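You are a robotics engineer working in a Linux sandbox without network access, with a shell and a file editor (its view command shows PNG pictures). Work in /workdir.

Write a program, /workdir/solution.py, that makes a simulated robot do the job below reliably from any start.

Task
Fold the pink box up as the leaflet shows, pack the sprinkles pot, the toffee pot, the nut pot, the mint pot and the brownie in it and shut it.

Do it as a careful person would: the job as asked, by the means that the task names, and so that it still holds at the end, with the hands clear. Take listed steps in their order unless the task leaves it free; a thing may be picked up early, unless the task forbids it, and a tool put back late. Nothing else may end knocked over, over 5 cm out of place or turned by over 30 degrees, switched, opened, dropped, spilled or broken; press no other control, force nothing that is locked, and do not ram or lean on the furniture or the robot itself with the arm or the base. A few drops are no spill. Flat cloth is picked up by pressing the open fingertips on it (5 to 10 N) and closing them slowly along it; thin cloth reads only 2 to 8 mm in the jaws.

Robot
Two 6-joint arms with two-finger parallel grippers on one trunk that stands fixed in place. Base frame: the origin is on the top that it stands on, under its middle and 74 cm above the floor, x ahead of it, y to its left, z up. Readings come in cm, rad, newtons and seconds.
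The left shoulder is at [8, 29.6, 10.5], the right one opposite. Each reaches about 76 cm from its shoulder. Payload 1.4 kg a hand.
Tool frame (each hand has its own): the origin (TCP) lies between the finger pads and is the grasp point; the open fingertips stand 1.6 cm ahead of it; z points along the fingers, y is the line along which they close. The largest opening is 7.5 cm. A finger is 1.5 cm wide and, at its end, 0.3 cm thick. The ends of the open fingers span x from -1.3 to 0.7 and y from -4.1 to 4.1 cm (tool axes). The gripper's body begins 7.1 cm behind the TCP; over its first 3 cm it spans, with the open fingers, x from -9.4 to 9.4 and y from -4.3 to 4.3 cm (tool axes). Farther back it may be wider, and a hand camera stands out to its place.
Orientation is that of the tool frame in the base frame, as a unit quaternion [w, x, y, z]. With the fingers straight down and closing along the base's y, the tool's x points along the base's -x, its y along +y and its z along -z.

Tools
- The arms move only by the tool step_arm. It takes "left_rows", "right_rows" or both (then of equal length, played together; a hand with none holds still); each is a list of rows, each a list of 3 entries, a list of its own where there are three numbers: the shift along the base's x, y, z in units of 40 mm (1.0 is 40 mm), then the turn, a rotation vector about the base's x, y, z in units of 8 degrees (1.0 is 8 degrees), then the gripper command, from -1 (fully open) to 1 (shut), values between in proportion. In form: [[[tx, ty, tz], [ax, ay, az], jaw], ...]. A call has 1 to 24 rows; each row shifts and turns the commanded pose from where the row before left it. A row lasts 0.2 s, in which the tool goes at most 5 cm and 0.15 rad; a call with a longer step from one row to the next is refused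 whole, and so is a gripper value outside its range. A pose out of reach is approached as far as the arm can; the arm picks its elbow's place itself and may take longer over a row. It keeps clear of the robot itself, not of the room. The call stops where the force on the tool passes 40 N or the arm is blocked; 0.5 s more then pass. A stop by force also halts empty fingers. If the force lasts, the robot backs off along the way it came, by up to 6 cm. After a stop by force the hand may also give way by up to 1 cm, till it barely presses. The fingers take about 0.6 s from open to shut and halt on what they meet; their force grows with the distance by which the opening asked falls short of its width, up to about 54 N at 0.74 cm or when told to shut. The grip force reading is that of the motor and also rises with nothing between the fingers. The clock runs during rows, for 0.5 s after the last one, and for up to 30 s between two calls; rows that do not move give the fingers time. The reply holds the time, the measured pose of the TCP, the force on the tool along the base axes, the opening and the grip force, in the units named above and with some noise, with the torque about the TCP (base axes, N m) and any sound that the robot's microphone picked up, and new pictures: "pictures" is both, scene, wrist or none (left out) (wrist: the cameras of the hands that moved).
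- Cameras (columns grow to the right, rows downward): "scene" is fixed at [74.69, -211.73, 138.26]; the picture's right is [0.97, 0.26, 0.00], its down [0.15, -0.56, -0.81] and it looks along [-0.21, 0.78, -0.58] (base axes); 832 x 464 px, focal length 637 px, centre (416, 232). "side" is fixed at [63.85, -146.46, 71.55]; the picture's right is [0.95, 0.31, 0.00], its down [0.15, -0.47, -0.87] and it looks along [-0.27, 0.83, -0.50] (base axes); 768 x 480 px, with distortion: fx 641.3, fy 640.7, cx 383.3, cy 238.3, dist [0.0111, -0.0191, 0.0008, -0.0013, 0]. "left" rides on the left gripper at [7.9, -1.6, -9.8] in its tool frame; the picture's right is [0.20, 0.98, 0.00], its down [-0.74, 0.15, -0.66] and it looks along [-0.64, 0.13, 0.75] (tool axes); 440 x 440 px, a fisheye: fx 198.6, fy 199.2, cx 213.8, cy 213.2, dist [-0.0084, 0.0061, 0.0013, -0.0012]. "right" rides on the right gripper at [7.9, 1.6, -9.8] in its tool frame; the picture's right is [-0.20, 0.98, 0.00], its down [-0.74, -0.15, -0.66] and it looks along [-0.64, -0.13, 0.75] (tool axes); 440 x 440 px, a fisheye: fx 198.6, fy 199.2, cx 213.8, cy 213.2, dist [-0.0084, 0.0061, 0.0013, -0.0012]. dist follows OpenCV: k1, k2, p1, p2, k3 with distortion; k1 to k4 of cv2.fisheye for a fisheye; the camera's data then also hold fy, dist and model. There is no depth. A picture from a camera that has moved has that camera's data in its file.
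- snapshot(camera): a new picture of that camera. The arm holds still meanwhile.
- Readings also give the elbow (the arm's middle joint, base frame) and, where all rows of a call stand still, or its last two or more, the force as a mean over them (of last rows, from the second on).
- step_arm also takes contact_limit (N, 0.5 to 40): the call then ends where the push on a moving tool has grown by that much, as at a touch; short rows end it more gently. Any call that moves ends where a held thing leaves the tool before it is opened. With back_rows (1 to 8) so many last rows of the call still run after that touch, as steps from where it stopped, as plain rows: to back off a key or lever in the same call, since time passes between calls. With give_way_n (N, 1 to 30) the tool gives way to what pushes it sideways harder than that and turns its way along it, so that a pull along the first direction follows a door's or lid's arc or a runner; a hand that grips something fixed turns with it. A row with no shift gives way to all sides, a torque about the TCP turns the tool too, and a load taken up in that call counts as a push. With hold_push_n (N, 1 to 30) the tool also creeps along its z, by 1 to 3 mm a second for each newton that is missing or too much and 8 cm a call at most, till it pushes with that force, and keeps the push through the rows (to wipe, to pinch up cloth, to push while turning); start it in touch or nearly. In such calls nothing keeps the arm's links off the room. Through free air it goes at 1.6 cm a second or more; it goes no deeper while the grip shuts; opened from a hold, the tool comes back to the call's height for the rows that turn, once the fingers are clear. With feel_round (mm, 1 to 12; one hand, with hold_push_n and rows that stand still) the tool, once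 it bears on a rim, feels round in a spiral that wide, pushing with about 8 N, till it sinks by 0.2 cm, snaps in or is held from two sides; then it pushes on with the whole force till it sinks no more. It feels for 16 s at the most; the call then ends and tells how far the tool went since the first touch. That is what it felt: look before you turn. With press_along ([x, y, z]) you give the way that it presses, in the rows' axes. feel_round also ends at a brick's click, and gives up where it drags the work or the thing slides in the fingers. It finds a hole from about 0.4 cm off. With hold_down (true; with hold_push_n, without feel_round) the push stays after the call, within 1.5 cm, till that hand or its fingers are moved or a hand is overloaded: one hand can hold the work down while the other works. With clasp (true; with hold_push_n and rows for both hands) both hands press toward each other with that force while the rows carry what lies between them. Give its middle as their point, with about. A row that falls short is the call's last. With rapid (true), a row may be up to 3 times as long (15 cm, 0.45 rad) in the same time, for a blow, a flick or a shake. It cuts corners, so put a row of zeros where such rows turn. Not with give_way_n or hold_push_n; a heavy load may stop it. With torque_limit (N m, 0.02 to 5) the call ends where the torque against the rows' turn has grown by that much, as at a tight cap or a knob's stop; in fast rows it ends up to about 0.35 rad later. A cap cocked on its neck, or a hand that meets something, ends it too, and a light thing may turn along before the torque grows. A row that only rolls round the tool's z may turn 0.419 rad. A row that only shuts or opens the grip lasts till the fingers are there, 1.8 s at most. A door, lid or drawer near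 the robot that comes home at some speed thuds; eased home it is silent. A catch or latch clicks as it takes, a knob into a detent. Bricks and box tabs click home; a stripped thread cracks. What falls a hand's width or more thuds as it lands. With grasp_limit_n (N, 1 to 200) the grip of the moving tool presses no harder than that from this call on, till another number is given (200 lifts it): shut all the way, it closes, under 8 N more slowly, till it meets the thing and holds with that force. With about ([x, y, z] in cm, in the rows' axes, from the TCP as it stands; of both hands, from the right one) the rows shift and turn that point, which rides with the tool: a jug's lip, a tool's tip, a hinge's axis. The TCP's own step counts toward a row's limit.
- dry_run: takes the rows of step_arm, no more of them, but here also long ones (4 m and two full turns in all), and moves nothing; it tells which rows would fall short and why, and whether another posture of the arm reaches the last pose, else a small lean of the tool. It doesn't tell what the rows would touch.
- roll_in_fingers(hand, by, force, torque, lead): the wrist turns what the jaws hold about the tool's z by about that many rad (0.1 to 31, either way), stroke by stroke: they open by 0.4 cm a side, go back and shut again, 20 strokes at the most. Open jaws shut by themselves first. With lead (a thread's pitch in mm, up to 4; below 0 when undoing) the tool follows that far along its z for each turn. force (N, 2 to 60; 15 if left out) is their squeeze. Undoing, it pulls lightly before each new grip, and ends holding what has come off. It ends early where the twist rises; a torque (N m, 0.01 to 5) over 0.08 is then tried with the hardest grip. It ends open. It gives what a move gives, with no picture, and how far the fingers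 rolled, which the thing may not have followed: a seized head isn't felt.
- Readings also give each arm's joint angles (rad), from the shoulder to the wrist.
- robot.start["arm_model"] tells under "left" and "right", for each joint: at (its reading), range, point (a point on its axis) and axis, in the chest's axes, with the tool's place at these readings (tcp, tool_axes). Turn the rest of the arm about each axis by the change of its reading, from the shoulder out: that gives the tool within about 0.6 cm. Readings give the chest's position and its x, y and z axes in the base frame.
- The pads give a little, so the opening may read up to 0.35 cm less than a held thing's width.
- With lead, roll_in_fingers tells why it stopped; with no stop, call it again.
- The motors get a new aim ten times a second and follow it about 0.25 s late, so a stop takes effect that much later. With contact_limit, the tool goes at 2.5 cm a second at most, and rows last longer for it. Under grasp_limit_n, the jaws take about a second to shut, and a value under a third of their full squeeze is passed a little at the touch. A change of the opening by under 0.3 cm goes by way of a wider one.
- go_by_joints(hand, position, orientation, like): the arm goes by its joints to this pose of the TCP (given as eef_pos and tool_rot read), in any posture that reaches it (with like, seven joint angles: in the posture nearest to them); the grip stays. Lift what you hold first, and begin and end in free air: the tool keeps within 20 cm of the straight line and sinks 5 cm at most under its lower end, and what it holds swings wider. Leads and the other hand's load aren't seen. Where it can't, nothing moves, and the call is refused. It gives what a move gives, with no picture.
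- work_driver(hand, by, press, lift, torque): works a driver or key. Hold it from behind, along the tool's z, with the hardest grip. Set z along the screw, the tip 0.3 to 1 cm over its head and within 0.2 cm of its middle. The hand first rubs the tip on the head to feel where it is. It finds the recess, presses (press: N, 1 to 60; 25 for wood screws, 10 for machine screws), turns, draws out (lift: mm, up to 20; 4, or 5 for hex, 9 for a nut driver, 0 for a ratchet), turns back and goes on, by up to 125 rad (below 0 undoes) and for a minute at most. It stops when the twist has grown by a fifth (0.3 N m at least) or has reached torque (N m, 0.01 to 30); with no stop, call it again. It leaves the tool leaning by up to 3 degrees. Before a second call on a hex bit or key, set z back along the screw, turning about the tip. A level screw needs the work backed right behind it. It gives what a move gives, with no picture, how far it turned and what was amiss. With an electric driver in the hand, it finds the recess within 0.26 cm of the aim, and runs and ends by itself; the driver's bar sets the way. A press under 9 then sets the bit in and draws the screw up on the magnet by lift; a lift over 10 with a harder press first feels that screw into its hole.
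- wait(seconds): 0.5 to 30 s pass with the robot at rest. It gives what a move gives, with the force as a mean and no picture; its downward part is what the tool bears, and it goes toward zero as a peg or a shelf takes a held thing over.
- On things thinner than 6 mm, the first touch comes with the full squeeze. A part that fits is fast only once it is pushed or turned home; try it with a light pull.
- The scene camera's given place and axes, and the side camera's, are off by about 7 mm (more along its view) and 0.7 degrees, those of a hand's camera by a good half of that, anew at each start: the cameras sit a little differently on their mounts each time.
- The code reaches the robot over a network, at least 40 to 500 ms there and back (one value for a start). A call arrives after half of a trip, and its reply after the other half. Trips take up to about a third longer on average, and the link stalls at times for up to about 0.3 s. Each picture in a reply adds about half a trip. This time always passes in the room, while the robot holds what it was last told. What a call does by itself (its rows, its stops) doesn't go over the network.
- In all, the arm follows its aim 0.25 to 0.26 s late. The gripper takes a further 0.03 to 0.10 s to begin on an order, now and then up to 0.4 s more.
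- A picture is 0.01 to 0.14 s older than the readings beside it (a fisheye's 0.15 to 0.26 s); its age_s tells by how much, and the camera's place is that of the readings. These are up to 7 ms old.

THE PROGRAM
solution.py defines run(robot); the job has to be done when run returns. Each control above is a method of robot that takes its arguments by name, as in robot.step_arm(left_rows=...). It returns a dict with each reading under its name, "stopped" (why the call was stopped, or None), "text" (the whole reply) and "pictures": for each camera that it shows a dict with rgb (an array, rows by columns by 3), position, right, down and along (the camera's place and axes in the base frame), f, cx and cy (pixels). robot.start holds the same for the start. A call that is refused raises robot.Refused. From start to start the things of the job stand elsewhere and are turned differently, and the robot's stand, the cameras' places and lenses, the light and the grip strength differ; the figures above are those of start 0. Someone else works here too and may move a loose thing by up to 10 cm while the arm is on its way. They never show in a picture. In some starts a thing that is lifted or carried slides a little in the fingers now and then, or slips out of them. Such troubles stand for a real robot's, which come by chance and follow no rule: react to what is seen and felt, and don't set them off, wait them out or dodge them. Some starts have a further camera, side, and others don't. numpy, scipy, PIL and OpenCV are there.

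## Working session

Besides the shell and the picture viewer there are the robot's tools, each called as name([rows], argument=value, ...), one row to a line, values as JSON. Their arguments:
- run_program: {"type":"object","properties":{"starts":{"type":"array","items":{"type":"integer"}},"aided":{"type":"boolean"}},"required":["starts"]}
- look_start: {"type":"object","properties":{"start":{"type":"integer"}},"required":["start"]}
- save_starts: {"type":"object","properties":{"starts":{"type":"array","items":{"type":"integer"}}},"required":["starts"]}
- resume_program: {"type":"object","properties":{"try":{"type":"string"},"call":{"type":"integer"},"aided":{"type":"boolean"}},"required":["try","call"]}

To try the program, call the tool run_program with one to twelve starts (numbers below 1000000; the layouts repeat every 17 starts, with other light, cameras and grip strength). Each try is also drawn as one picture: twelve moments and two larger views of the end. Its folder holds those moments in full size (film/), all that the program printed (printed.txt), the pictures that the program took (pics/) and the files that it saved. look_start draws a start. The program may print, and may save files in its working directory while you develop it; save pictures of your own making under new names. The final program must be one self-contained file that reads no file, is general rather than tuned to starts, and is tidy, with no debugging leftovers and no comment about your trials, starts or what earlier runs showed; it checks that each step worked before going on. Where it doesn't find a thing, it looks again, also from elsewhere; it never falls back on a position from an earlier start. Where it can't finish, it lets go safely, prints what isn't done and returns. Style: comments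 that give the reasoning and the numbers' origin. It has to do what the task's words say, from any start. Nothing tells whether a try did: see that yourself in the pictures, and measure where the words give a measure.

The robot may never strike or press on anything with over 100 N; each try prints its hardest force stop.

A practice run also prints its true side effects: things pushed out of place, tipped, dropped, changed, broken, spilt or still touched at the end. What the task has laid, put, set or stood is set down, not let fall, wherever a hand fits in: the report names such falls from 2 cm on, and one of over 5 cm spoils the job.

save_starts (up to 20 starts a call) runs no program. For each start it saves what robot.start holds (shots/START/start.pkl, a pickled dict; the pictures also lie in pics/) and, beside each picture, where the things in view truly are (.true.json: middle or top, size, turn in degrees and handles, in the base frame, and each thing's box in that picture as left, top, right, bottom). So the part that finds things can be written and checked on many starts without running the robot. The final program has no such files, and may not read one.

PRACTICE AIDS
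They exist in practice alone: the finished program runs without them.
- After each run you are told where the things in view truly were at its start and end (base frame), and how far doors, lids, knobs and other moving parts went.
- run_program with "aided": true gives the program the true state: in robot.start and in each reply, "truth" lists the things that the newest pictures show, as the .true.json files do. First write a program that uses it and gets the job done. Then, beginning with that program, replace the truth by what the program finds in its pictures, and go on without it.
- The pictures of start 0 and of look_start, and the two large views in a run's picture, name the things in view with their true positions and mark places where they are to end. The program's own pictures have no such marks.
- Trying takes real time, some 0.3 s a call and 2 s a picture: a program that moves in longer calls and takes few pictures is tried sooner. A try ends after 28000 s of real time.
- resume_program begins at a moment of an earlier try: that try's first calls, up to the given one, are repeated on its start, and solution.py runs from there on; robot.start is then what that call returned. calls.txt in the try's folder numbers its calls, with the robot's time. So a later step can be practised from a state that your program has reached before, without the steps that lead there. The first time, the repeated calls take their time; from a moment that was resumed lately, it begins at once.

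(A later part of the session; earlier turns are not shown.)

```bash
cd /workdir; cat src/25_find.py src/26_start.py src/27_things.py; cat dev/hooks.py dev/common.py dev/full.py; cat dev/off.py
```

```text
# ---------------------------------------------------------------- finding the blank
def pink_mask(view):
    """+1 on the card, -1 elsewhere, 0 where the hand hides the view. log(R B / G^2) is 0.35 on the card and -0.1 on wood, whatever the light."""
    return (np.where(view.rose > 0.12, 1, -1) * view.open).astype(np.float32)


def ground(centre, half, step, z=0.0):
    """A square grid of points at this height."""
    a = np.arange(-half, half + 1e-6, step)
    return np.stack(np.broadcast_arrays(centre[0] + a[:, None], centre[1] + a[None], z), -1)


def pink_middle(view):
    """The middle of the largest pink patch round the robot; the leaflet's drawings are far smaller than the blank."""
    P = ground((10, 0), 70, 1.0)
    n, _, stats, middles = cv2.connectedComponentsWithStats((sample(pink_mask(view), view.project(P)) > 0).astype(np.uint8))
    if n < 2 or stats[1:, 4].max() < 200: return None
    col, row = middles[1 + np.argmax(stats[1:, 4])]
    return P[round(row), round(col)]


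def pink_places(views, angles, box, cm, degrees):
    """The places round this one where the card's faces cover the most pink, the best first."""
    xy = ground((0, 8), 28, 2.0)[..., :2].reshape(-1, 2); k = panel_at(xy); xy, k = xy[k >= 0], k[k >= 0]
    Rs, ts = placements(angles); faces = np.einsum('nij,nj->ni', Rs[k][:, :, :2], xy) + ts[k]
    middle = faces.mean(0) * [1, 1, 0]; shifts = ground(box[0] + box[1] @ middle, cm, 1.5).reshape(-1, 3)
    masks, found = [pink_mask(v) for v in views], []
    for turn in np.arange(-degrees, degrees, 5.0):
        B = rot(Z, turn) @ box[1]; P = shifts[:, None] + (faces - middle) @ B.T
        score = sum((sample(m, v.project(P)) * ((P - v.p) @ v.R[:, 2] > 0)).sum(1) for v, m in zip(views, masks))
        found.append((score.max(), turn, (shifts[score.argmax()] - B @ middle, B)))
    found.sort(key=lambda f: -f[0]); kept = []
    for f in found:
        if all(abs(wrap(f[1] - other[1])) > 12 for other in kept): kept.append(f)
    return [f[2] for f in kept[:3]]


def overhead(h, far, toward, z, tilt=0.0, lean=0.0, roll=0.0):
    """A picture with the TCP so far from the shoulder at this bearing."""
    out = heading(toward); p = SHOULDER * [1, 1, 0] + far * out + z * Z
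    h.travel(*hover(p, rot(out, lean) @ upright(p, tilt, roll), 4.5), 7.5, over=4.5, grasp_limit_n=200)
    return h.view()


# Radius, bearing from the blank's front, height, tilt, lean and roll: each joint stands differently in some of them.
ROUND = ((26, 0, 14, 8, 0, 0), (29, 0, 18, 25, 0, 0), (34, 0, 8, 20, 0, 0), (27, 15, 7, 10, -25, 0), (29, 0, 8, 5, 0, 70),
         (28, -20, 7, 25, 25, 0), (29, 0, 7, 10, 0, -60), (21, 0, 6, -10, 0, 0))

def find_blank(robot):
    """Find the blank in the scene camera's picture, then in the hand's; it is also the pattern that the arm is calibrated on."""
    scene = robot.start['pictures']['scene']; middle = pink_middle(View(scene))
    h = Hand(robot, 'right' if middle[1] < 0 else 'left'); far = View(h.picture(scene))
    h.other = Hand(robot, 'left' if h.name == 'right' else 'right'); h.other.other = h
    h.put(pink_places([far], {}, (h.M @ middle - 8 * Y, np.eye(3)), 12, 180)[0])
    toward = float(np.clip(bearing(h.at(0, -6, 0) - SHOULDER), -45, 15))
    views = [overhead(h, r, toward + b, *rest) for r, b, *rest in ROUND[:2]]
    h.learn_mount(views)
    for v in views: h.place(v)
    h.put(pink_places(views + [far], {}, h.box(), 9, 180)[0]); h.study(views, (1, 0))
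    for r, b, *rest in ROUND[2:]:
        views.append(overhead(h, r, toward + b, *rest)); locate(h, views[-1:], (0, 0))
    h.learn_mount(views)
    # On the scale from blue to yellow the card is as grey as paper, so it tells the picture's colour cast.
    h.grey = np.median(np.concatenate([v.yellow[pink_mask(v) > 0] for v in views]))
    return h

# ---------------------------------------------------------------- finding the things to pack
HEIGHT, SIZE = {'pot': 2.7, 'brownie': 2.4}, {'pot': 4.6, 'brownie': 5.0}


class Thing:
    def __init__(s, kind, p, turn=0.0, score=0.0):
        s.kind, s.p, s.turn, s.score = kind, p * [1, 1, 0], turn, score

    def apart(s, other): return np.linalg.norm(s.p - other.p)

    def __repr__(s): return f'{s.kind}({.707*(s.p[0]-s.p[1]):.1f},{.707*(s.p[0]+s.p[1]):.1f},{s.turn:.0f}|{s.score:.2f})'


def outline(kind):
    """Points on the rim of a thing's white part, with their normals: a pot's round lid, or the 4.7 x 1.7 cm band on the brownie."""
    if kind == 'pot':
        normals = np.array([heading(a) for a in range(0, 360, 20)])
        return 2.3 * normals, normals
    rim = [((u, 0.85 * k, 0), k * Y) for u in (-1.8, -0.6, 0.6, 1.8) for k in (-1, 1)]
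    rim += [((2.35 * k, v, 0), k * X) for v in (-0.3, 0.3) for k in (-1, 1)]
    return np.array([r[0] for r in rim]), np.array([r[1] for r in rim])


def likeness(h, views, kind, centre, half, step, turns, blur):
    """For each turn, and each place of a grid: how much of that rim is whiter within than without (1: all of it)."""
    pad = int(4.5 / step); P = ground(centre, half + pad * step, step, HEIGHT[kind]); n = len(P) - 2 * pad
    total, weight = np.zeros((2, len(turns), n, n), np.float32); rim, normals = outline(kind)
    def shifted(points): return [np.s_[i:i + n, j:j + n] for i, j, _ in pad + np.round(points / step).astype(int)]
    def square(cm): return np.ones((int(cm / 2 / step) * 2 + 1,) * 2)
    for v in views:
        uv, d = v.project(P), P - v.p
        # A view counts by its pixels per cm, and no more from 5 on.
        sharp = np.clip(v.f[0] * -d[..., 2] / np.sum(d * d, -1) / 5, 0, 1) ** 2
        seen = (sample(v.open, uv) * sharp * (d @ v.R[:, 2] > 0)).astype(np.float32)
        r, g, b = np.moveaxis(np.log(sample(cv2.GaussianBlur(v.rgb.astype(np.float32), (0, 0), 0.6), uv) + 8), 2, 0)
        # Wood is poor in blue, and the card's pink is taken off. Closing over 0.7 cm wipes out the print.
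        pink = np.maximum(r + b - 2 * g - 0.12, 0)
        white, red = [cv2.morphologyEx(a, cv2.MORPH_CLOSE, square(0.7)) for a in (b - 2 * pink, r)]
        # Unlike the leaflet's drawings, a thing has mostly wood or card round it, and the brownie has dark sides.
        wood = ((r + g - 2 * b > h.grey + 0.15) | (pink > 0.05)).astype(np.float32)
        likely = np.minimum(1, sum(wood[a] for a in shifted(4.3 * outline('pot')[1])) / 9)
        if kind == 'brownie': likely *= np.clip(red - cv2.erode(np.where(seen > 0, red, 9), square(7)), 0, 1)[pad:-pad, pad:-pad]
        for k, turn in enumerate(turns):
            for pair in zip(rim - blur * normals, rim + blur * normals):
                a, b = shifted(pair @ rot(Z, turn).T); w = np.minimum(seen[a], seen[b])
                total[k] += w * likely * np.tanh((white[a] - white[b]) / 0.2); weight[k] += w
    P = P[pad:-pad, pad:-pad]
    off_the_feet = np.min([np.hypot(P[..., 0] - x, P[..., 1] - y) for x, y in ((0, 0), (6, 30), (6, -30))], 0) > 9
    return total / (weight + 0.04 * len(rim)) * off_the_feet * (h.off_leaflet(P * [1, 1, 0]) > 1.5), P


def spot(h, views, centre, half, most, least=0.72):
    """The things within so many cm of a place, the likeliest first; most: how many of each kind there may be."""
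    turns = {'pot': np.array([0]), 'brownie': np.arange(0, 180, 15)}
    maps = {kind: likeness(h, views, kind, centre, half, 0.3, turns[kind], 0.5) for kind in most}

    def share_out(kinds):
        found, free = [], 1
        for kind in kinds:
            for _ in range(most[kind]):
                score, P = maps[kind][0] * free, maps[kind][1]
                if score.max() < least: break
                k, i, j = np.unravel_index(score.argmax(), score.shape)
                found.append(Thing(kind, P[i, j], turns[kind][k], score.max()))
                free = free * (np.linalg.norm(P - P[i, j], axis=-1) > 4)
        return found

    # With a glint on it the brownie looks like a pot, so each kind gets the first choice once.
    found = max(share_out(list(most)), share_out(list(most)[::-1]), key=lambda things: sum(t.score - least for t in things))
    for t in found:
        near = t.turn + np.arange(-12, 13, 4 if t.kind == 'brownie' else 30)
        fine, P = likeness(h, views, t.kind, t.p, 0.7, 0.07, near, 0.25)
        weight = np.maximum(fine - fine.max() + 0.03, 0)
        t.p = np.einsum('kij,ijc->c', weight, P) / weight.sum() * [1, 1, 0]
        t.turn = weight.sum((1, 2)) @ near / weight.sum()
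    return sorted(found, key=lambda t: -t.score)


def find_leaflet(h, views):
    """Lay the leaflet's foot and the lower part of its ends where paper borders on wood. It is 42 cm wide."""
    def on_board(along, up): return along, 0.5 * up, up
    us, ends = np.linspace(-20, 20, 15), [(k, z) for k in (-1, 1) for z in (1, 2, 3, 4, 5)]
    within = [on_board(u, z) for u in us for z in (0.5, 1.2)] + [on_board(20.2 * k, z) for k, z in ends]
    without = [(u, -d, 0) for u in us for d in (0.5, 1.5)] + [on_board(21.6 * k, z) for k, z in ends]
    paper = [(np.where((v.yellow < h.grey + 0.18) & (v.rose < 0.12), 1, -1) * v.open).astype(np.float32) for v in views]
    foot, axes, _ = h.leaflet; sign = np.repeat([1, -1], len(within)); found = []
    feet = foot + np.array([(a, b, 0) for a in np.arange(-14, 14, 0.7) for b in np.arange(-2, 14, 0.7)]) @ axes.T
    for turn in range(-12, 13, 2):
        P = feet[:, None] + np.array(within + without) @ (rot(Z, turn) @ axes).T
        score = sum((sample(m, v.project(P)) * ((P - v.p) @ v.R[:, 2] > 0)) @ sign for v, m in zip(views, paper))
        found.append((score.max(), feet[score.argmax()], rot(Z, turn) @ axes))
    score, foot, axes = max(found, key=lambda f: f[0]); print('   leaflet', round(score), foot @ table(1, 0), foot @ table(0, 1), bearing(axes[:, 0]))
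    if score > len(within): h.leaflet = foot, axes, 21.3


def bare(h, views, p, things):
    """Whether some view shows wood all over the room that a thing and the open jaws take here."""
    P = ground(p, 4.5, 0.5).reshape(-1, 3); P = P[np.linalg.norm(P - p, axis=1) < 4.6]; wood = np.zeros(len(P), bool)
    for v in views:
        uv = v.project(P); seen = (sample(v.open, uv) > 0.99) & ((P - v.p) @ v.R[:, 2] > 0)
        wood |= seen & ((sample(v.yellow, uv) > h.grey + 0.18) | (sample(v.rose, uv) > 0.15))
    for t in things: wood |= np.linalg.norm(P - t.p, axis=1) < 6
    return wood.all()

# ======== development hooks
import pickle, sys, os, time
np.set_printoptions(precision=2,suppress=True,linewidth=200)
import builtins
def print(*a,**k):
    if 'MOCK' in globals(): builtins.print(*a,**k)
    else:
        with open('log.txt','a') as f: builtins.print(*a,file=f,**k)
class Counted:
    def __init__(s,robot,n=0): s.robot=robot; s.n=n; s.start=robot.start; s.Refused=robot.Refused; s.truth={}; s.note(robot.start)
    def note(s,r):
        s.fresh=[t['name'] for t in r.get('truth') or []]
        for t in r.get('truth') or []: s.truth[t['name']]=t
    def __getattr__(s,k):
        f=getattr(s.robot,k)
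        def g(**kw):
            s.n+=1; r=f(**kw); s.note(r); return r
        return g
def where():
    f=sys._getframe(2)
    while f.f_code.co_name in ('move','go','trim','fit','look','travel','settle','glance','draw_in','track','withdraw','press','descend'): f=f.f_back
    return f'{f.f_code.co_name}:{f.f_lineno}'
SWEEP=[]
def CHECK(h,steps):
    if 'MOCK' in globals() and not where().startswith(('move_thing','grip','overhead')):
        for p,R,g in steps: SWEEP.append((where(),(np.vstack([FINGERS[::3]+np.sign(FINGERS[::3]*Y)*(g or 0)/2,UNDERSIDE,SKIN[SKIN[:,2]<-9]])@R.T+p)@h.M))
    if steps:
        c=min((h.off_other(p,R),k) for k,(p,R,g) in enumerate(steps))
        if c[0]<3: print('   !! other arm',round(c[0],1),'row',c[1],'of',len(steps),h.name,where())
    m=[margin(p,R) for p,R,g in steps]
    if m and min(m)<0.02: i=int(np.argmin(m)); print('   !! margin',round(min(m),2),'row',i,'of',len(m),where(),joints(*steps[i][:2])[0],np.round(m[max(0,i-4):i+4],2),steps[i][0])
    worst=(99,)
    for k,(p,R,g) in enumerate(steps):
        H=np.vstack([HULL,[(4+a,b,-16.6) for a in(-4,4) for b in (-4,4)],[(x,y,-8) for x in (-9.4,-6,-3) for y in (-4.3,0,4.3)]]); H[H[:,2]>0,1]*=((g or h.opening)/2+.3)/4.3
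        d=h.off_leaflet(H@R.T+p); P=(H@R.T+p)@h.M; i=d.argmin(); worst=min(worst,(round(d[i],1),k,str(H[i]),round(P[i]@table(1,0)),round(P[i]@table(0,1)),round(P[i,2])))
    if worst[0]<1.5: print('   !! leaflet',*worst,'of',len(steps),h.name,where())
    if THINGS and steps and not where().startswith(('move_thing','grip')):
        def near(p,R,g):
            H=np.vstack([FINGERS[::6]+np.sign(FINGERS[::6]*Y)*(g or 0)/2,[(x,y,z) for x in np.linspace(-9.4,2,7) for y in (-4.3,0,4.3) for z in (-7.1,-10)],[(x,1.6,-9.5) for x in (5,7,10)],[(4+a,b,z) for a in(-4,0,4) for b in (-4,0,4) for z in (-12,-16.6,-20)]])@R.T+p
            return min(off_thing(H@h.M,t).min() for t in THINGS)
        c=min(near(*q) for q in steps)
        if c<1.2: print('   !! thing',round(c,1),h.name,where())
    def low(p,R,g):
        H=HULL.copy(); k=H[:,2]>0; H[k,1]*=(g/2+.3)/4.3; return p[2]+(H@R[2]).min()
    if steps and min(low(*q) for q in steps)<-2.8: print('   !! low',round(min(low(*q) for q in steps),2),where())
LOG=[]
def SHOW(h):
    LOG.append((h.cmd,h.read_p,h.read_R,h.force,h.M[1,1]*h.M@np.array(h.reply[h.name+'_torque']),h.reply['stopped']))
    if type(h.robot.robot).__name__!='Mock': pickle.dump(LOG,open('moves.pkl','wb'))
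    r=h.reply; p,R=h.pose(); a,A=h.aim(); c,B=h.box()
    extra=[l[:150] for l in r['text'].split('\n') if l and not l.startswith(('left_','right_','chest','clock','stop','picture')) and 'allow a turn' not in l]
    print(f"#{h.robot.n}{h.name[0]} {where():15s} t={r['clock']:.0f} box{B.T@(p-c)} err{B.T@(p-a)} r{np.degrees(B.T@log(R@A.T)).round(1)} F{(B.T@h.force).round(0)} o={h.opening}/{h.gap:.2f} g={r[h.name+'_grip_force']} {(r['stopped'] or '')[:110]}",extra or '')
SHORT={'left side':'sideL','right side':'sideR','left front ear':'earFL','right front ear':'earFR','left back ear':'earBL','right back ear':'earBR','front wall':'front','wall top':'top','inner wall':'inner','back wall':'back','lid':'lid','lid flap':'flap','left lid wing':'wingL','right lid wing':'wingR'}
def TRUTH(h):
    if not hasattr(h.robot,'fresh'): return ''
    out=[]
    for n in h.robot.fresh:
        t=h.robot.truth[n]
        if 'moves' in t and abs(t['now'])>1.4: out.append(f"{SHORT.get(n[9:],n)}={t['now']:.0f}")
        elif n=='pink box': out.append(f"BOX{t['centre']} {t['yaw']:.0f} tilt{t['tilt']}".replace(', ',','))
    return ' '.join(sorted(out))
def draw_fit(view,f,k=2):
    im=cv2.resize(view.rgb[...,::-1],None,fx=k,fy=k,interpolation=cv2.INTER_CUBIC).copy()
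    if f:
        e=edge_points(view,f['R'],f['p'],f['angles']); hit=set(f['e']['k'][f['hit']])
        for uv,i in zip(e['uv'],e['k']):
            cv2.circle(im,tuple(np.round((uv+.5)*k*16-8).astype(int)),14,(0,255,0) if i in hit else (0,0,255),-1,cv2.LINE_AA,4)
    return im
def FIT(h,views,fits,free):
    sd=dict(zip(CREASES,np.degrees(np.sqrt(np.diag(h.P)[FOLDS])))); A=h.angles
    print(f"#{h.robot.n}    fit {h.name[0]}",' '.join(f"{f['hit'][f['plain']].sum()}/{f['plain'].sum()}+{f['hit'][~f['plain']].sum()}/{(~f['plain']).sum()}" if f else 'none' for f in fits),f"A={agreement(fits):.1f} box{h.x[BOX][:2].round(1)} {math.degrees(h.x[17]):.1f}",' '.join(f"{n}={A[n]:.0f}~{sd[n]:.1f}" for n in free),'| T:',TRUTH(h))
    if type(h.robot.robot).__name__!='Mock': cv2.imwrite(f'fit{h.robot.n:03d}.jpg',np.hstack([draw_fit(v,f,1.4) for v,f in zip(views,fits)]))
THINGS=[]
def SAVE(tag,*hands,things=None):
    if things is not None: THINGS[:]=things
    d=[{k:v for k,v in h.__dict__.items() if k not in('robot','reply','other')} for h in hands]; robot=hands[0].robot
    more={'things':[(t.kind,t.p,t.turn,t.score) for t in THINGS]}
    if type(robot.robot).__name__!='Mock': pickle.dump((robot.n,d,more),open(f'state_{tag}.pkl','wb'))
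    print(f'=== saved {tag} at call {robot.n}')
def LOAD(robot,path):
    n,d,more=pickle.loads(bytes.fromhex(STATES[path])); robot=Counted(robot,n)
    if isinstance(d,dict): d=[d]
    THINGS[:]=[Thing(*t) for t in more.get('things',[])]
    hands=[Hand(robot,d[0]['name']),Hand(robot,'left' if d[0]['name']=='right' else 'right')]
    for h,e in zip(hands,d):
        if 'angles' in e:
            h.x[:18]=e.pop('x'); h.P[:18,:18]=e.pop('P'); h.expect(0.1,**e.pop('angles'))
        h.__dict__.update(e)
    hands[0].other,hands[1].other=hands[1],hands[0]
    return hands
def BEGIN(robot):
    robot=Counted(robot); t=robot.truth['pink box']; h=Hand(robot,'right' if t['centre'][1]<0 else 'left')
    m=h.M[1,1]; h.x[BOX]=t['centre'][0],m*t['centre'][1],math.radians(t['yaw'] if m>0 else 180-t['yaw']); return h
def PEEK(h,cam='side'):
    if cam not in h.robot.start['pictures']: cam='scene'
    r=h.robot.snapshot(camera=cam); print(f'#{h.robot.n}    peek',TRUTH(h))
def TIPS(h,w):
    p,R=h.pose(); c,B=h.box()
    def tips(p,R,g): return np.array([B.T@(p+REACH*R[:,2]+k*g/2*R[:,1]-c) for k in(-1,1)])
    T=tips(p,R,h.opening); print('      tips',*T.round(1),'off',*(T-tips(*w)).round(1))
def TRY(h,f,*a,**k):
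    try: return f(h,*a,**k)
    except Stopped as e:
        print('FAILED',f.__name__,a,str(e)[:100]); PEEK(h); h.go(None,None,5,grasp_limit_n=200,may_stop=True); h.withdraw(3,5,may_stop=True)
def down(h,pitch=0,lean=0,roll=0):
    """fingers down, camera toward the lid; pitch: tips away from the lid; lean: tips toward box +x"""
    return rot(h.dir(0,-1,0),lean)@rot(h.dir(-1,0,0),pitch)@frame(-Z,h.dir(Y))@rot(Z,roll)
def calibrate(h):
    views=[]
    for x,y,z,pi,le,ro in [(0,0,12,5,0,0),(0,-12,8,20,0,0),(6,0,6,10,25,0),(0,-8,7,5,0,70),(-8,-2,5,25,-25,0),(0,-8,6,10,0,-60),(0,4,5,-10,0,0),(0,-4,18,30,0,0)]:
        h.go(h.at(x,y,z),down(h,pi,le,ro),rest=0)
        v=h.view(); views.append(v)
        if len(views)==1: h.learn_mount(views)
        h.study([v],(0,0))
    h.learn_mount(views)
def run(robot):
    try: job(robot)
    except (Stopped,GiveUp) as e:
        import traceback; builtins.print('ABORT',repr(e)[:200]); print('ABORT',repr(e)[:200],[f'{f.name}:{f.lineno}' for f in traceback.extract_tb(e.__traceback__)][1:])
def job(robot):
    h=find_blank(Counted(robot)); whole_job(h); PEEK(h,'scene')
import sys,glob,json,pickle,cv2; sys.path.insert(0,'dev'); sys.path.insert(0,'.')
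import numpy as np, cam, solution as S
S.MOCK=1
class R0:
    Refused=Exception; robot=type("Mock",(),{})()
    def __init__(s): s.start=cam.start(9)
def hand(run,tag,k=0):
    n,d,more=pickle.load(open(f'runs/{run}/state_{tag}.pkl','rb')); e=d[k]
    h=S.Hand(R0(),e['name']); h.reply=h.robot.start; v=h.view(False); h.mount=v.mount; h.__dict__.update(e); h.robot.n=0
    return h,[S.Thing(*t) for t in more['things']]
def view(h,path,opening=7.5):
    pic=json.load(open(path[:-4]+'.json')); pic['rgb']=cv2.imread(path)[...,::-1].copy()
    for k in('position','right','down','along'): pic[k]=np.array(pic[k])
    told=S.Camera(h.picture(pic)); R=told.R@h.mount[1].T; h.read_R=R; h.read_p=told.p-R@h.mount[0]; h.opening=opening
    h.reply={'pictures':{h.name:pic}}; return h.view(False)
```

```bash
cd /workdir; for s in 65 70; do echo == $s; grep -nE 'FAILED|ABORT|SEARCHED|DONE|saved|stock|refind|survey|room|!!' runs/078_start$s/log.txt | tail -22 | cut -c1-260; done
```

```text
== 65
688:   room [0.   0.8  0.75 0.  ]
690:   refind pot(8.3,15.2,-12|0.79) []
691:FAILED put_in was stopped: a pot is not where it was
695:#666r take_stock:1583 t=1318 box[-0.08  0.02 12.11] err[-0.09  0.04  0.11] r[-0.   0.4  0.7] F[ 1. -2.  1.] o=7.48/7.50 g=0.1  
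696:#669r take_stock:1583 t=1328 box[-0.07 -0.   12.17] err[-0.09  0.01  0.17] r[-0.1  0.3 -0.8] F[-1.  1.  0.] o=7.48/7.50 g=0.1  
698:   stock [('brownie', array([0.01, 0.47]), np.float32(0.97))]
704:   survey [pot(67.6,11.4,-12|0.97), brownie(48.2,-3.3,166|0.97), pot(73.5,11.8,-12|0.95), pot(80.0,7.9,-12|0.94), pot(8.4,15.2,-12|0.78)]
705:   room [0.   0.95 0.75 0.  ]
707:   refind pot(8.4,15.2,-12|0.78) []
708:FAILED put_in was stopped: a pot is not where it was
712:#687r take_stock:1583 t=1367 box[-0.09 -0.09 12.04] err[-0.1  -0.07  0.04] r[0.1 0.5 0.6] F[ 1. -2.  0.] o=7.48/7.50 g=0.1  
713:#690r take_stock:1583 t=1377 box[-0.11 -0.12 12.19] err[-0.13 -0.11  0.19] r[-0.2  0.3 -0.8] F[ 1. -1. -1.] o=7.48/7.50 g=0.2  
715:   stock [('brownie', array([0.01, 0.46]), np.float32(0.98))]
721:   survey [pot(67.6,11.4,-12|0.97), brownie(48.2,-3.3,166|0.96), pot(73.5,11.8,-12|0.95), pot(80.0,7.9,-12|0.94), pot(8.3,15.2,-12|0.82)]
722:   room [0.   0.95 0.75 0.  ]
724:   refind pot(8.3,15.2,-12|0.82) [brownie(12.6,26.3,70|0.72)]
725:FAILED put_in was stopped: a pot is not where it was
729:#708r take_stock:1583 t=1416 box[-0.07 -0.03 12.11] err[-0.08 -0.01  0.11] r[-0.   0.4  0.8] F[ 1. -2.  2.] o=7.48/7.50 g=0.2  
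730:#711r take_stock:1583 t=1425 box[-0.08 -0.08 12.18] err[-0.1  -0.07  0.18] r[ 0.   0.3 -0.8] F[ 2. -1.  1.] o=7.48/7.50 g=0.1  
732:   stock [('brownie', array([-0.03,  0.44]), np.float32(0.97))]
738:   survey [pot(67.6,11.4,-12|0.97), pot(73.5,11.8,-12|0.96), brownie(48.2,-3.3,-11|0.94), pot(80.1,7.8,-12|0.94), pot(8.3,15.2,-12|0.76)]
739:ABORT GiveUp('the things cannot all be packed') ['job:1926', 'whole_job:1802', 'pack:1613']
== 70
721:   room [5.   0.83 0.71 0.  ]
722:   !! other arm 2.9 row 7 of 9 right move_thing:1481
724:   refind pot(10.2,20.2,-12|0.96) [pot(10.1,20.1,-12|0.96)]
725:   room [5.   0.84 0.71 0.  ]
727:FAILED put_in was stopped: out of reach
731:#676r take_stock:1583 t=1386 box[14.58 41.56 18.02] err[ 0.06 -0.06 -0.12] r[ 0.1 -0.  -0.2] F[0. 1. 0.] o=7.45/7.50 g=0.1  
733:#678r take_stock:1583 t=1391 box[-0.06  0.23 11.9 ] err[-0.04  0.22 -0.09] r[ 0.5  0.3 -0.3] F[ 2. -1.  1.] o=7.45/7.50 g=0.0  
734:#681r take_stock:1583 t=1401 box[-0.01  0.12 12.03] err[-0.    0.11  0.03] r[ 0.3 -0.   0.6] F[-1.  1. -0.] o=7.45/7.50 g=0.0  
736:   stock [('brownie', array([-0.1 ,  0.43]), np.float32(0.98))]
742:   survey [brownie(47.7,-3.4,79|0.98), pot(10.1,20.3,-12|0.96), pot(77.8,7.6,-12|0.94), pot(72.7,12.4,-12|0.93), pot(75.4,18.5,-12|0.92)]
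743:   room [5.   0.83 0.72 0.  ]
744:   !! other arm 2.8 row 7 of 9 right move_thing:1481
746:   refind pot(10.1,20.3,-12|0.96) [pot(10.1,20.1,-12|0.96)]
747:   room [5.   0.84 0.72 0.  ]
749:FAILED put_in was stopped: out of reach
752:   !! other arm 2.9 row 0 of 5 right get_clear:1675
754:#699r take_stock:1583 t=1433 box[14.23 42.01 18.21] err[ 0.    0.05 -0.18] r[0.1 0.  0. ] F[1. 2. 2.] o=7.47/7.50 g=0.1  
756:#701r take_stock:1583 t=1438 box[-0.08  0.16 11.84] err[-0.06  0.15 -0.16] r[ 0.4 -0.  -0.4] F[ 2. -2.  2.] o=7.47/7.50 g=0.1  
757:#704r take_stock:1583 t=1448 box[-0.    0.12 11.95] err[-0.    0.12 -0.05] r[ 0.2 -0.2  0.7] F[-1.  1. -1.] o=7.47/7.50 g=0.1  
759:   stock [('brownie', array([-0.09,  0.4 ]), np.float32(0.98))]
765:   survey [brownie(47.7,-3.3,79|0.98), pot(10.2,20.3,-12|0.96), pot(77.7,7.6,-12|0.94), pot(72.7,12.4,-12|0.94), pot(75.3,18.5,-12|0.93)]
766:ABORT GiveUp('the things cannot all be packed') ['job:1926', 'whole_job:1802', 'pack:1613']
```

```bash
cd /workdir; grep -nE 'FAILED|ABORT|SEARCHED|DONE|saved|stock|refind|survey|room|!!' runs/078_start65/log.txt | head -70 | cut -c1-230; ls runs/078_start65 | head -5; ls runs/078_start65/pics | wc -l
```

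```text
22:   survey [pot(9.6,15.2,-12|0.97), pot(70.2,5.5,-12|0.97), pot(82.7,-6.8,-12|0.93), pot(80.2,7.5,-12|0.92), brownie(71.6,20.6,-12|0.92)]
24:   room [10.    0.94  0.92  0.  ]
26:   refind pot(9.6,15.2,-12|0.97) [pot(9.5,15.2,-12|0.96)]
27:   room [10.    0.94  0.92  0.  ]
41:   refind pot(9.2,19.2,-14|0.97) [pot(9.3,19.2,-12|0.96)]
42:   room [35.    0.94  0.94  0.  ]
44:   refind pot(70.2,5.5,-12|0.97) [pot(70.2,5.5,-12|0.96), brownie(71.5,20.3,167|0.91), pot(79.9,7.5,-12|0.91)]
45:   room [35.    0.94  0.93  0.  ]
59:   refind pot(74.0,12.0,-348|0.97) [pot(73.8,11.7,-12|0.96), pot(80.3,7.8,-12|0.96), brownie(71.8,20.7,-11|0.95)]
60:   room [35.    0.94  0.94  0.  ]
62:   refind pot(82.7,-6.8,-12|0.93) [pot(82.9,-6.8,-12|0.96), pot(80.4,7.3,-12|0.95)]
63:   room [35.    0.94  0.94  0.  ]
77:   refind pot(66.8,12.0,13|0.93) [pot(66.4,11.8,-12|0.96), pot(73.6,11.8,-12|0.95), brownie(71.5,20.7,168|0.88), pot(79.9,7.8,-12|0.84)]
78:=== saved parked at call 75
174:=== saved sides at call 177
195:   !! margin -0.04 row 8 of 35 fold_ear:1244 [-0.67 -0.92  2.39  0.76  1.69 -0.33] [ 0.05  0.   -0.02 -0.04 -0.04 -0.03 -0.01  0.02] [ 20.39 -45.56  16.92]
221:   !! thing -1.2 right fold_ear:1245
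232:=== saved ears at call 241
246:   !! margin -0.01 row 19 of 20 carry:1179 [0.03 0.84 0.91 1.54 2.13 0.93] [ 0.05  0.05  0.05  0.02 -0.01] [ 46.95 -34.45   7.17]
250:   !! other arm 2.9 row 17 of 18 right carry:1182
252:   !! other arm 2.9 row 0 of 1 right carry:1184
254:   !! margin -0.0 row 1 of 2 carry:1185 [0.56 0.46 1.5  1.54 2.06 1.33] [ 0.1 -0. ] [ 32.97 -17.76   8.31]
259:=== saved roll at call 265
380:   !! other arm 3.0 row 1 of 2 right roll_front:1359
383:   !! other arm 2.1 row 1 of 2 right roll_front:1359
386:   !! other arm 2.3 row 0 of 7 right roll_front:1359
425:   !! margin 0.02 row 18 of 34 front_wall:1763 [ 0.2  -0.19  2.07  1.31  1.55  0.09] [0.03 0.03 0.02 0.02 0.02 0.04 0.08 0.11] [ 22.1  -25.99  10.95]
428:=== saved tray at call 387
451:=== saved far at call 412
508:   !! margin 0.01 row 19 of 24 fold_edge:1557 [-1.59  0.31  1.75  1.52  0.52 -1.06] [0.05 0.05 0.05 0.03 0.01 0.02 0.02 0.11] [ 17.94 -54.8   13.23]
523:   !! margin 0.01 row 21 of 25 fold_edge:1557 [0.13 0.43 1.59 1.52 2.63 0.91] [0.07 0.07 0.04 0.01 0.01 0.02 0.09 0.16] [ 35.38 -39.03  13.29]
577:=== saved edges at call 542
588:=== saved there at call 554
589:   room [40.    0.66  0.9   0.85]
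591:   refind brownie(71.5,20.7,168|0.92) [pot(73.4,12.0,-12|0.96), pot(67.6,11.5,-12|0.94), brownie(71.4,20.7,168|0.92)]
592:   room [40.    0.69  0.9   0.85]
608:   refind brownie(69.0,-11.0,173|0.92) [brownie(69.3,-10.9,-7|0.96)]
609:   room [15.    0.98  1.    0.  ]
611:   refind brownie(69.3,-10.9,-7|0.92) [brownie(69.3,-10.9,-7|0.96)]
612:   room [15.    0.98  1.    0.  ]
628:   refind brownie(48.4,-3.3,-12|0.92) [brownie(48.4,-3.3,-11|0.96)]
629:   room [0.   0.82 0.75 0.  ]
631:   refind pot(9.3,19.2,-12|0.97) [pot(9.3,19.1,-12|0.96)]
632:   room [0.   0.83 0.75 0.  ]
640:FAILED put_in was stopped: stopped in row 8 (right hand): the held thing left the tool; the commanded pose is now the measured one
642:#602r take_stock:1583 t=1172 box[10.45 35.96 11.51] err[-0.03  0.15 -0.  ] r[-0.1 -0.   0.8] F[1. 2. 1.] o=1.12/0.00 g=0.0  
644:#604r take_stock:1583 t=1177 box[-0.15  0.1  12.03] err[-0.16  0.11  0.03] r[-0.1  0.3 -0.5] F[ 1. -1.  1.] o=7.48/7.50 g=0.0  
645:#607r take_stock:1583 t=1186 box[-0.15  0.09 11.97] err[-0.16  0.11 -0.03] r[0.  0.2 0.8] F[ 0.  1. -1.] o=7.48/7.50 g=0.1  
647:   stock [('brownie', array([-0.03,  0.49]), np.float32(0.97))]
653:   survey [brownie(48.2,-3.3,166|0.98), pot(67.5,11.4,-12|0.97), pot(73.5,11.8,-12|0.95), pot(80.0,7.9,-12|0.94), pot(8.4,15.2,-12|0.78)]
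654:   room [0.   0.95 0.75 0.  ]
656:   refind pot(8.4,15.2,-12|0.78) []
657:FAILED put_in was stopped: a pot is not where it was
661:#625r take_stock:1583 t=1224 box[-0.1   0.03 12.03] err[-0.11  0.05  0.03] r[0.2 0.5 0.5] F[ 0. -1.  1.] o=7.48/7.50 g=0.0  
662:#628r take_stock:1583 t=1233 box[-0.11  0.03 12.06] err[-0.13  0.04  0.06] r[-0.1  0.4 -0.8] F[ 1. -2.  1.] o=7.48/7.50 g=0.1  
664:   stock [('brownie', array([-0.03,  0.47]), np.float32(0.97))]
670:   survey [pot(67.6,11.4,-12|0.97), brownie(48.2,-3.3,-12|0.96), pot(73.5,11.8,-12|0.95), pot(80.0,7.9,-12|0.94), pot(8.3,15.2,-12|0.76)]
671:   room [0.   0.96 0.73 0.  ]
673:   refind pot(8.3,15.2,-12|0.76) []
674:FAILED put_in was stopped: a pot is not where it was
678:#645r take_stock:1583 t=1271 box[-0.18  0.11 12.08] err[-0.2   0.12  0.08] r[-0.3  0.3 -0.6] F[ 0. -1.  0.] o=7.48/7.50 g=0.0  
679:#648r take_stock:1583 t=1280 box[-0.07  0.07 12.06] err[-0.09  0.09  0.06] r[-0.1  0.2  0.6] F[-2.  2. -1.] o=7.48/7.50 g=0.1  
681:   stock [('brownie', array([-0.02,  0.49]), np.float32(0.95))]
687:   survey [pot(67.5,11.4,-12|0.97), brownie(48.2,-3.3,166|0.96), pot(73.5,11.8,-12|0.96), pot(80.0,7.8,-12|0.94), pot(8.3,15.2,-12|0.79)]
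688:   room [0.   0.8  0.75 0.  ]
690:   refind pot(8.3,15.2,-12|0.79) []
691:FAILED put_in was stopped: a pot is not where it was
695:#666r take_stock:1583 t=1318 box[-0.08  0.02 12.11] err[-0.09  0.04  0.11] r[-0.   0.4  0.7] F[ 1. -2.  1.] o=7.48/7.50 g=0.1  
696:#669r take_stock:1583 t=1328 box[-0.07 -0.   12.17] err[-0.09  0.01  0.17] r[-0.1  0.3 -0.8] F[-1.  1.  0.] o=7.48/7.50 g=0.1  
698:   stock [('brownie', array([0.01, 0.47]), np.float32(0.97))]
calls.txt
film
film.png
fit004.jpg
fit006.jpg
350
```

```bash
cd /workdir; grep -nE 'FAILED|ABORT|SEARCHED|DONE|saved|stock|refind|survey|room|!!' runs/078_start70/log.txt | head -70 | cut -c1-230; sed -n 718,730p runs/078_start70/log.txt | cut -c1-300
```

```text
22:   survey [brownie(71.0,4.2,123|0.98), pot(71.1,-2.9,-12|0.98), pot(61.4,-13.3,-12|0.97), pot(10.9,20.8,-12|0.96), pot(84.3,3.0,-12|0.90)]
24:   room [35.    0.94  0.91  0.  ]
26:   refind pot(61.4,-13.3,-12|0.97) [pot(61.3,-13.5,-12|0.96)]
27:   room [35.    0.94  0.91  0.  ]
41:   refind pot(74.0,12.0,-327|0.97) [pot(73.4,11.5,-12|0.96), brownie(71.1,4.3,123|0.95), pot(83.9,3.3,-12|0.95)]
42:   room [40.    0.9   0.72  0.  ]
44:   refind pot(71.1,-2.9,-12|0.98) [pot(71.1,-2.9,-12|0.96), pot(70.6,3.0,-12|0.90)]
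45:   room [40.    0.9   0.72  0.  ]
59:   refind pot(78.8,7.2,-15|0.98) [pot(78.4,6.5,-12|0.96), pot(84.1,3.0,-12|0.96), pot(73.6,11.2,-12|0.95), brownie(71.3,4.0,124|0.94)]
60:   room [40.    0.8   0.86  0.  ]
62:   refind brownie(71.3,4.0,124|0.98) [brownie(71.2,4.0,121|0.95), pot(78.5,6.6,-12|0.94), pot(73.7,11.3,-12|0.92), pot(84.2,2.7,-12|0.91)]
63:   room [35.    0.87  0.88  0.  ]
77:   refind brownie(69.2,18.0,94|0.98) [brownie(68.9,17.9,95|0.96), pot(73.3,11.8,-12|0.96)]
78:   room [45.    0.58  0.66  0.  ]
80:   refind pot(84.2,2.7,-12|0.90) [pot(84.0,3.4,-12|0.96), pot(78.4,6.9,-12|0.96)]
81:   room [45.    0.6   0.66  0.  ]
95:   refind pot(76.4,18.0,23|0.90) [pot(75.9,17.7,-12|0.96), pot(73.3,11.9,-12|0.96), brownie(69.1,17.7,96|0.95), pot(78.0,7.3,-12|0.95)]
96:=== saved parked at call 92
182:   !! other arm 2.8 row 13 of 14 right fold_side:1154
185:   !! other arm 3.0 row 0 of 1 right fold_side:1154
190:FAILED fold_side was stopped: stopped in row 16 (right hand): the force on the tool passed its limit at 43 N (the readings are from after the stop); the commanded pose is now the measured one
211:=== saved sides at call 210
267:=== saved ears at call 272
284:   !! other arm 2.6 row 17 of 18 right carry:1182
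286:   !! other arm 2.6 row 0 of 1 right carry:1184
288:   !! other arm 2.6 row 1 of 2 right carry:1185
293:=== saved roll at call 295
305:   !! leaflet -0.1 5 [ 2.  -4.3 -7.1] 24 19 4 of 8 left stand:1296
331:   !! leaflet 0.8 0 [ 2.  -4.3 -7.1] 24 18 5 of 6 left stand:1296
379:   !! other arm 3.0 row 3 of 4 right roll_front:1342
382:   !! other arm 3.0 row 3 of 4 right roll_front:1342
385:   !! other arm 3.0 row 3 of 4 right roll_front:1342
389:   !! other arm 3.0 row 0 of 1 right step:1328
398:   !! other arm 2.2 row 0 of 1 right roll_front:1347
402:   !! other arm 2.3 row 0 of 1 right roll_front:1347
406:   !! other arm 2.7 row 0 of 1 right roll_front:1347
412:   !! other arm 3.0 row 0 of 1 right roll_front:1349
421:   !! other arm 2.1 row 1 of 2 right roll_front:1359
424:   !! other arm 1.4 row 1 of 2 right roll_front:1359
427:   !! other arm 1.5 row 0 of 7 right roll_front:1359
430:   !! other arm 3.0 row 0 of 1 right roll_front:1361
433:   !! other arm 3.0 row 0 of 1 right roll_front:1364
443:=== saved tray at call 387
466:=== saved far at call 411
589:=== saved edges at call 541
600:=== saved there at call 553
601:   room [30.    0.07  0.74  0.  ]
603:   refind brownie(69.1,17.7,96|0.98) [brownie(68.5,18.8,96|0.96), pot(73.1,12.6,-12|0.96), pot(78.0,8.0,-12|0.95), pot(75.9,18.8,-12|0.95)]
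604:   room [30.    0.49  0.74  0.  ]
620:   refind brownie(47.8,-3.3,438|0.98) [brownie(47.9,-3.3,77|0.96)]
621:   room [5.   0.79 0.72 0.  ]
622:   !! other arm 2.5 row 33 of 35 right move_thing:1481
624:   refind pot(10.9,20.8,-12|0.96) [pot(10.2,20.2,-12|0.96)]
625:   room [5.   0.84 0.72 0.  ]
627:FAILED put_in was stopped: out of reach
629:   !! other arm 2.9 row 0 of 1 right get_clear:1673
631:   !! other arm 2.8 row 0 of 5 right get_clear:1675
633:#580r take_stock:1583 t=1189 box[15.7  41.1  18.86] err[ 0.02 -0.09 -0.02] r[-0.   0.1 -0.1] F[-1.  0.  1.] o=7.48/7.50 g=0.0  
635:#582r take_stock:1583 t=1194 box[-0.13  0.23 11.94] err[-0.12  0.22 -0.05] r[ 0.5  0.2 -0.5] F[ 2. -2.  1.] o=7.48/7.50 g=0.1  
636:#585r take_stock:1583 t=1204 box[-0.06  0.18 11.92] err[-0.06  0.18 -0.08] r[0.3 0.2 0.8] F[-1.  1. -2.] o=7.48/7.50 g=0.0  
638:   stock [('brownie', array([-0.11,  0.46]), np.float32(0.98))]
644:   survey [brownie(47.8,-3.4,79|0.98), pot(10.2,20.2,-12|0.97), pot(77.8,7.6,-12|0.94), pot(72.7,12.4,-12|0.94), pot(75.4,18.5,-12|0.92)]
645:   room [5.   0.83 0.72 0.  ]
646:   !! other arm 2.9 row 7 of 9 right move_thing:1481
648:   refind pot(10.2,20.2,-12|0.97) [pot(10.0,20.1,-12|0.96)]
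649:   room [5.   0.84 0.72 0.  ]
651:FAILED put_in was stopped: out of reach
655:#603r take_stock:1583 t=1237 box[14.55 42.27 18.43] err[ 0.22  0.26 -0.01] r[ 0.3 -0.3  0.1] F[-2. -2. -2.] o=7.5/7.50 g=0.2  
657:#605r take_stock:1583 t=1242 box[-0.04  0.3  11.95] err[-0.02  0.28 -0.04] r[ 0.5  0.3 -0.2] F[ 2. -1.  1.] o=7.5/7.50 g=0.1  
658:#608r take_stock:1583 t=1252 box[ 0.06  0.08 12.03] err[0.06 0.08 0.04] r[ 0.2 -0.   0.8] F[ 0.  1. -1.] o=7.5/7.50 g=0.2  
#666r overhead:854    t=1367 box[ 8.95 18.03 14.06] err[0.15 0.08 0.07] r[ 0.2 -0.5 -0.1] F[ 2. -0.  1.] o=7.47/7.50 g=0.1  
#668r overhead:854    t=1371 box[ 6.2  37.92 13.89] err[-0.21 -0.07 -0.1 ] r[-0.2  0.6 -0.1] F[-1. -2. -1.] o=7.47/7.50 g=0.1  
   survey [brownie(47.7,-3.3,79|0.98), pot(10.2,20.2,-12|0.96), pot(77.7,7.7,-12|0.94), pot(72.7,12.4,-12|0.93), pot(75.4,18.6,-12|0.92)]
   room [5.   0.83 0.71 0.  ]
   !! other arm 2.9 row 7 of 9 right move_thing:1481
#670r move_thing:1481 t=1379 box[14.55 41.75  9.4 ] err[-0.27 -0.31  0.22] r[-0.5  0.4 -0.6] F[ 1.  1. -0.] o=7.47/7.50 g=0.1  
   refind pot(10.2,20.2,-12|0.96) [pot(10.1,20.1,-12|0.96)]
   room [5.   0.84 0.71 0.  ]
#672r move_thing:1487 t=1382 box[14.67 41.95  8.77] err[0. 0. 0.] r[0. 0. 0.] F[-1. -1.  1.] o=7.17/6.80 g=0.0  ['right hand out of reach, approached as far as the arm can: row 1 (row 1: the arm would meet the other arm; short by 0.9 cm and 0.0 rad)']
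FAILED put_in was stopped: out of reach
#673    peek BOX[32.4,-37.2,0.2] 32 tilt0 back=15 earBL=93 earBR=89 flap=81 lid=-2 wingL=87 wingR=87
#674r get_clear:1673  t=1383 box[14.67 41.87  8.63] err[ 0.02 -0.06 -0.13] r[ 0.  -0.   0.1] F[3. 1. 2.] o=7.45/7.50 g=0.0  
#675r get_clear:1675  t=1385 box[14.54 41.64 18.16] err[-0.09  0.02 -0.45] r[-0.2  1.   0.2] F[1. 2. 1.] o=7.45/7.50 g=0.1  
```

```bash
cd /workdir; sed -n 629,657p runs/078_start65/log.txt | cut -c1-260; ls runs/078_start65/pics | grep -E '^(59[0-9]|60[0-9]|61[0-9]|62[0-9])' | grep png | tr '\n' ' '; cat runs/078_start65/printed.txt | tail -5
```

```text
   room [0.   0.82 0.75 0.  ]
#592r move_thing:1481 t=1160 box[13.96 42.96  9.37] err[-0.14 -0.09  0.16] r[ 0.4  0.6 -0.5] F[-0. -0.  1.] o=7.47/7.50 g=0.1  
   refind pot(9.3,19.2,-12|0.97) [pot(9.3,19.1,-12|0.96)]
   room [0.   0.83 0.75 0.  ]
#594r move_thing:1487 t=1162 box[13.67 42.89  6.17] err[-0.31 -0.15  0.07] r[ 0.1  0.8 -0.5] F[0. 1. 1.] o=6.8/6.80 g=0.1  
#595r move_thing:1488 t=1163 box[13.8  43.02  5.46] err[-0.17 -0.01  0.11] r[ 0.5  0.5 -0.5] F[-1. -1.  1.] o=6.8/6.80 g=0.1  
#596r move_thing:1488 t=1164 box[13.89 43.05  4.36] err[-0.26  0.01  0.11] r[ 0.4  0.7 -0.5] F[ 1. -1.  1.] o=6.8/6.80 g=0.0  
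#597r move_thing:1488 t=1165 box[13.95 42.97  3.43] err[-0.29 -0.05  0.08] r[ 0.3  0.6 -0.7] F[-0. -1.  2.] o=6.8/6.80 g=0.1  
#598r move_thing:1488 t=1165 box[14.08 43.09  2.58] err[-0.18  0.01  0.11] r[ 0.3  0.5 -0.8] F[-0. -0.  2.] o=6.8/6.80 g=0.1  
#599r grip:629        t=1168 box[14.25 43.12  2.5 ] err[-0.02  0.02  0.03] r[ 0.5  0.4 -0.5] F[1. 1. 1.] o=4.56/0.00 g=7.2  
#600r move_thing:1495 t=1170 box[10.47 35.8  11.51] err[0. 0. 0.] r[0. 0. 0.] F[-3. -1. -1.] o=2.66/0.00 g=0.0 stopped in row 8 (right hand): the held thing left the tool; the commanded pose is now the measured one 
FAILED put_in was stopped: stopped in row 8 (right hand): the held thing left the tool; the commanded pose is now the measured one
#601    peek BOX[31.1,-37.0,0.2] 33 tilt0 back=14 earBL=92 earBR=88 flap=80 lid=-2 wingL=85 wingR=85
#602r take_stock:1583 t=1172 box[10.45 35.96 11.51] err[-0.03  0.15 -0.  ] r[-0.1 -0.   0.8] F[1. 2. 1.] o=1.12/0.00 g=0.0  
#603r anchor:581      t=1172 box[10.49 35.83 11.51] err[ 0.01  0.02 -0.  ] r[-0.1 -0.   0.5] F[1. 1. 1.] o=0.01/0.00 g=8.3  
#604r take_stock:1583 t=1177 box[-0.15  0.1  12.03] err[-0.16  0.11  0.03] r[-0.1  0.3 -0.5] F[ 1. -1.  1.] o=7.48/7.50 g=0.0  
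#607r take_stock:1583 t=1186 box[-0.15  0.09 11.97] err[-0.16  0.11 -0.03] r[0.  0.2 0.8] F[ 0.  1. -1.] o=7.48/7.50 g=0.1  
#608    fit r 60/61+138/207 35/41+140/227 A=1.9 box[ 32.  -36.8] 33.2  | T: BOX[31.1,-37.0,0.2] 33 tilt0 earBL=92 earBR=88 earFL=90 earFR=90 front=89 inner=92 sideL=90 sideR=89 top=87
   stock [('brownie', array([-0.03,  0.49]), np.float32(0.97))]
#609r overhead:854    t=1191 box[ -5.92 -19.89  14.02] err[-0.07  0.41  0.01] r[ 0.5 -0.1 -1.1] F[-1.  3. -2.] o=7.48/7.50 g=0.0  
#611r overhead:854    t=1194 box[  8.4 -15.   14. ] err[ 0.03  0.32 -0.01] r[ 0.6  0.3 -0.1] F[-1.  3. -2.] o=7.48/7.50 g=0.0  
#613r overhead:854    t=1196 box[11.7  -0.89 14.01] err[ 0.26 -0.06 -0.  ] r[-0.2 -0.5  0. ] F[ 2. -1.  1.] o=7.48/7.50 g=0.0  
#615r overhead:854    t=1200 box[ 9.26 18.54 14.07] err[0.28 0.12 0.06] r[ 0.2 -0.4  0.6] F[ 2. -0.  1.] o=7.48/7.50 g=0.0  
#617r overhead:854    t=1203 box[ 6.57 38.46 13.94] err[-0.27 -0.05 -0.07] r[-0.   0.6  0.2] F[-2. -1. -2.] o=7.48/7.50 g=0.1  
   survey [brownie(48.2,-3.3,166|0.98), pot(67.5,11.4,-12|0.97), pot(73.5,11.8,-12|0.95), pot(80.0,7.9,-12|0.94), pot(8.4,15.2,-12|0.78)]
   room [0.   0.95 0.75 0.  ]
#619r move_thing:1481 t=1210 box[ 9.93 42.96  9.47] err[-0.08 -0.28  0.27] r[-0.3  0.2  0.4] F[-1. -0.  1.] o=7.48/7.50 g=0.0  
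   refind pot(8.4,15.2,-12|0.78) []
FAILED put_in was stopped: a pot is not where it was
591_side.png 594_right.png 597_right.png 606_right.png 609_right.png 612_right.png 628_right.png ABORT GiveUp('the things cannot all be packed')
```

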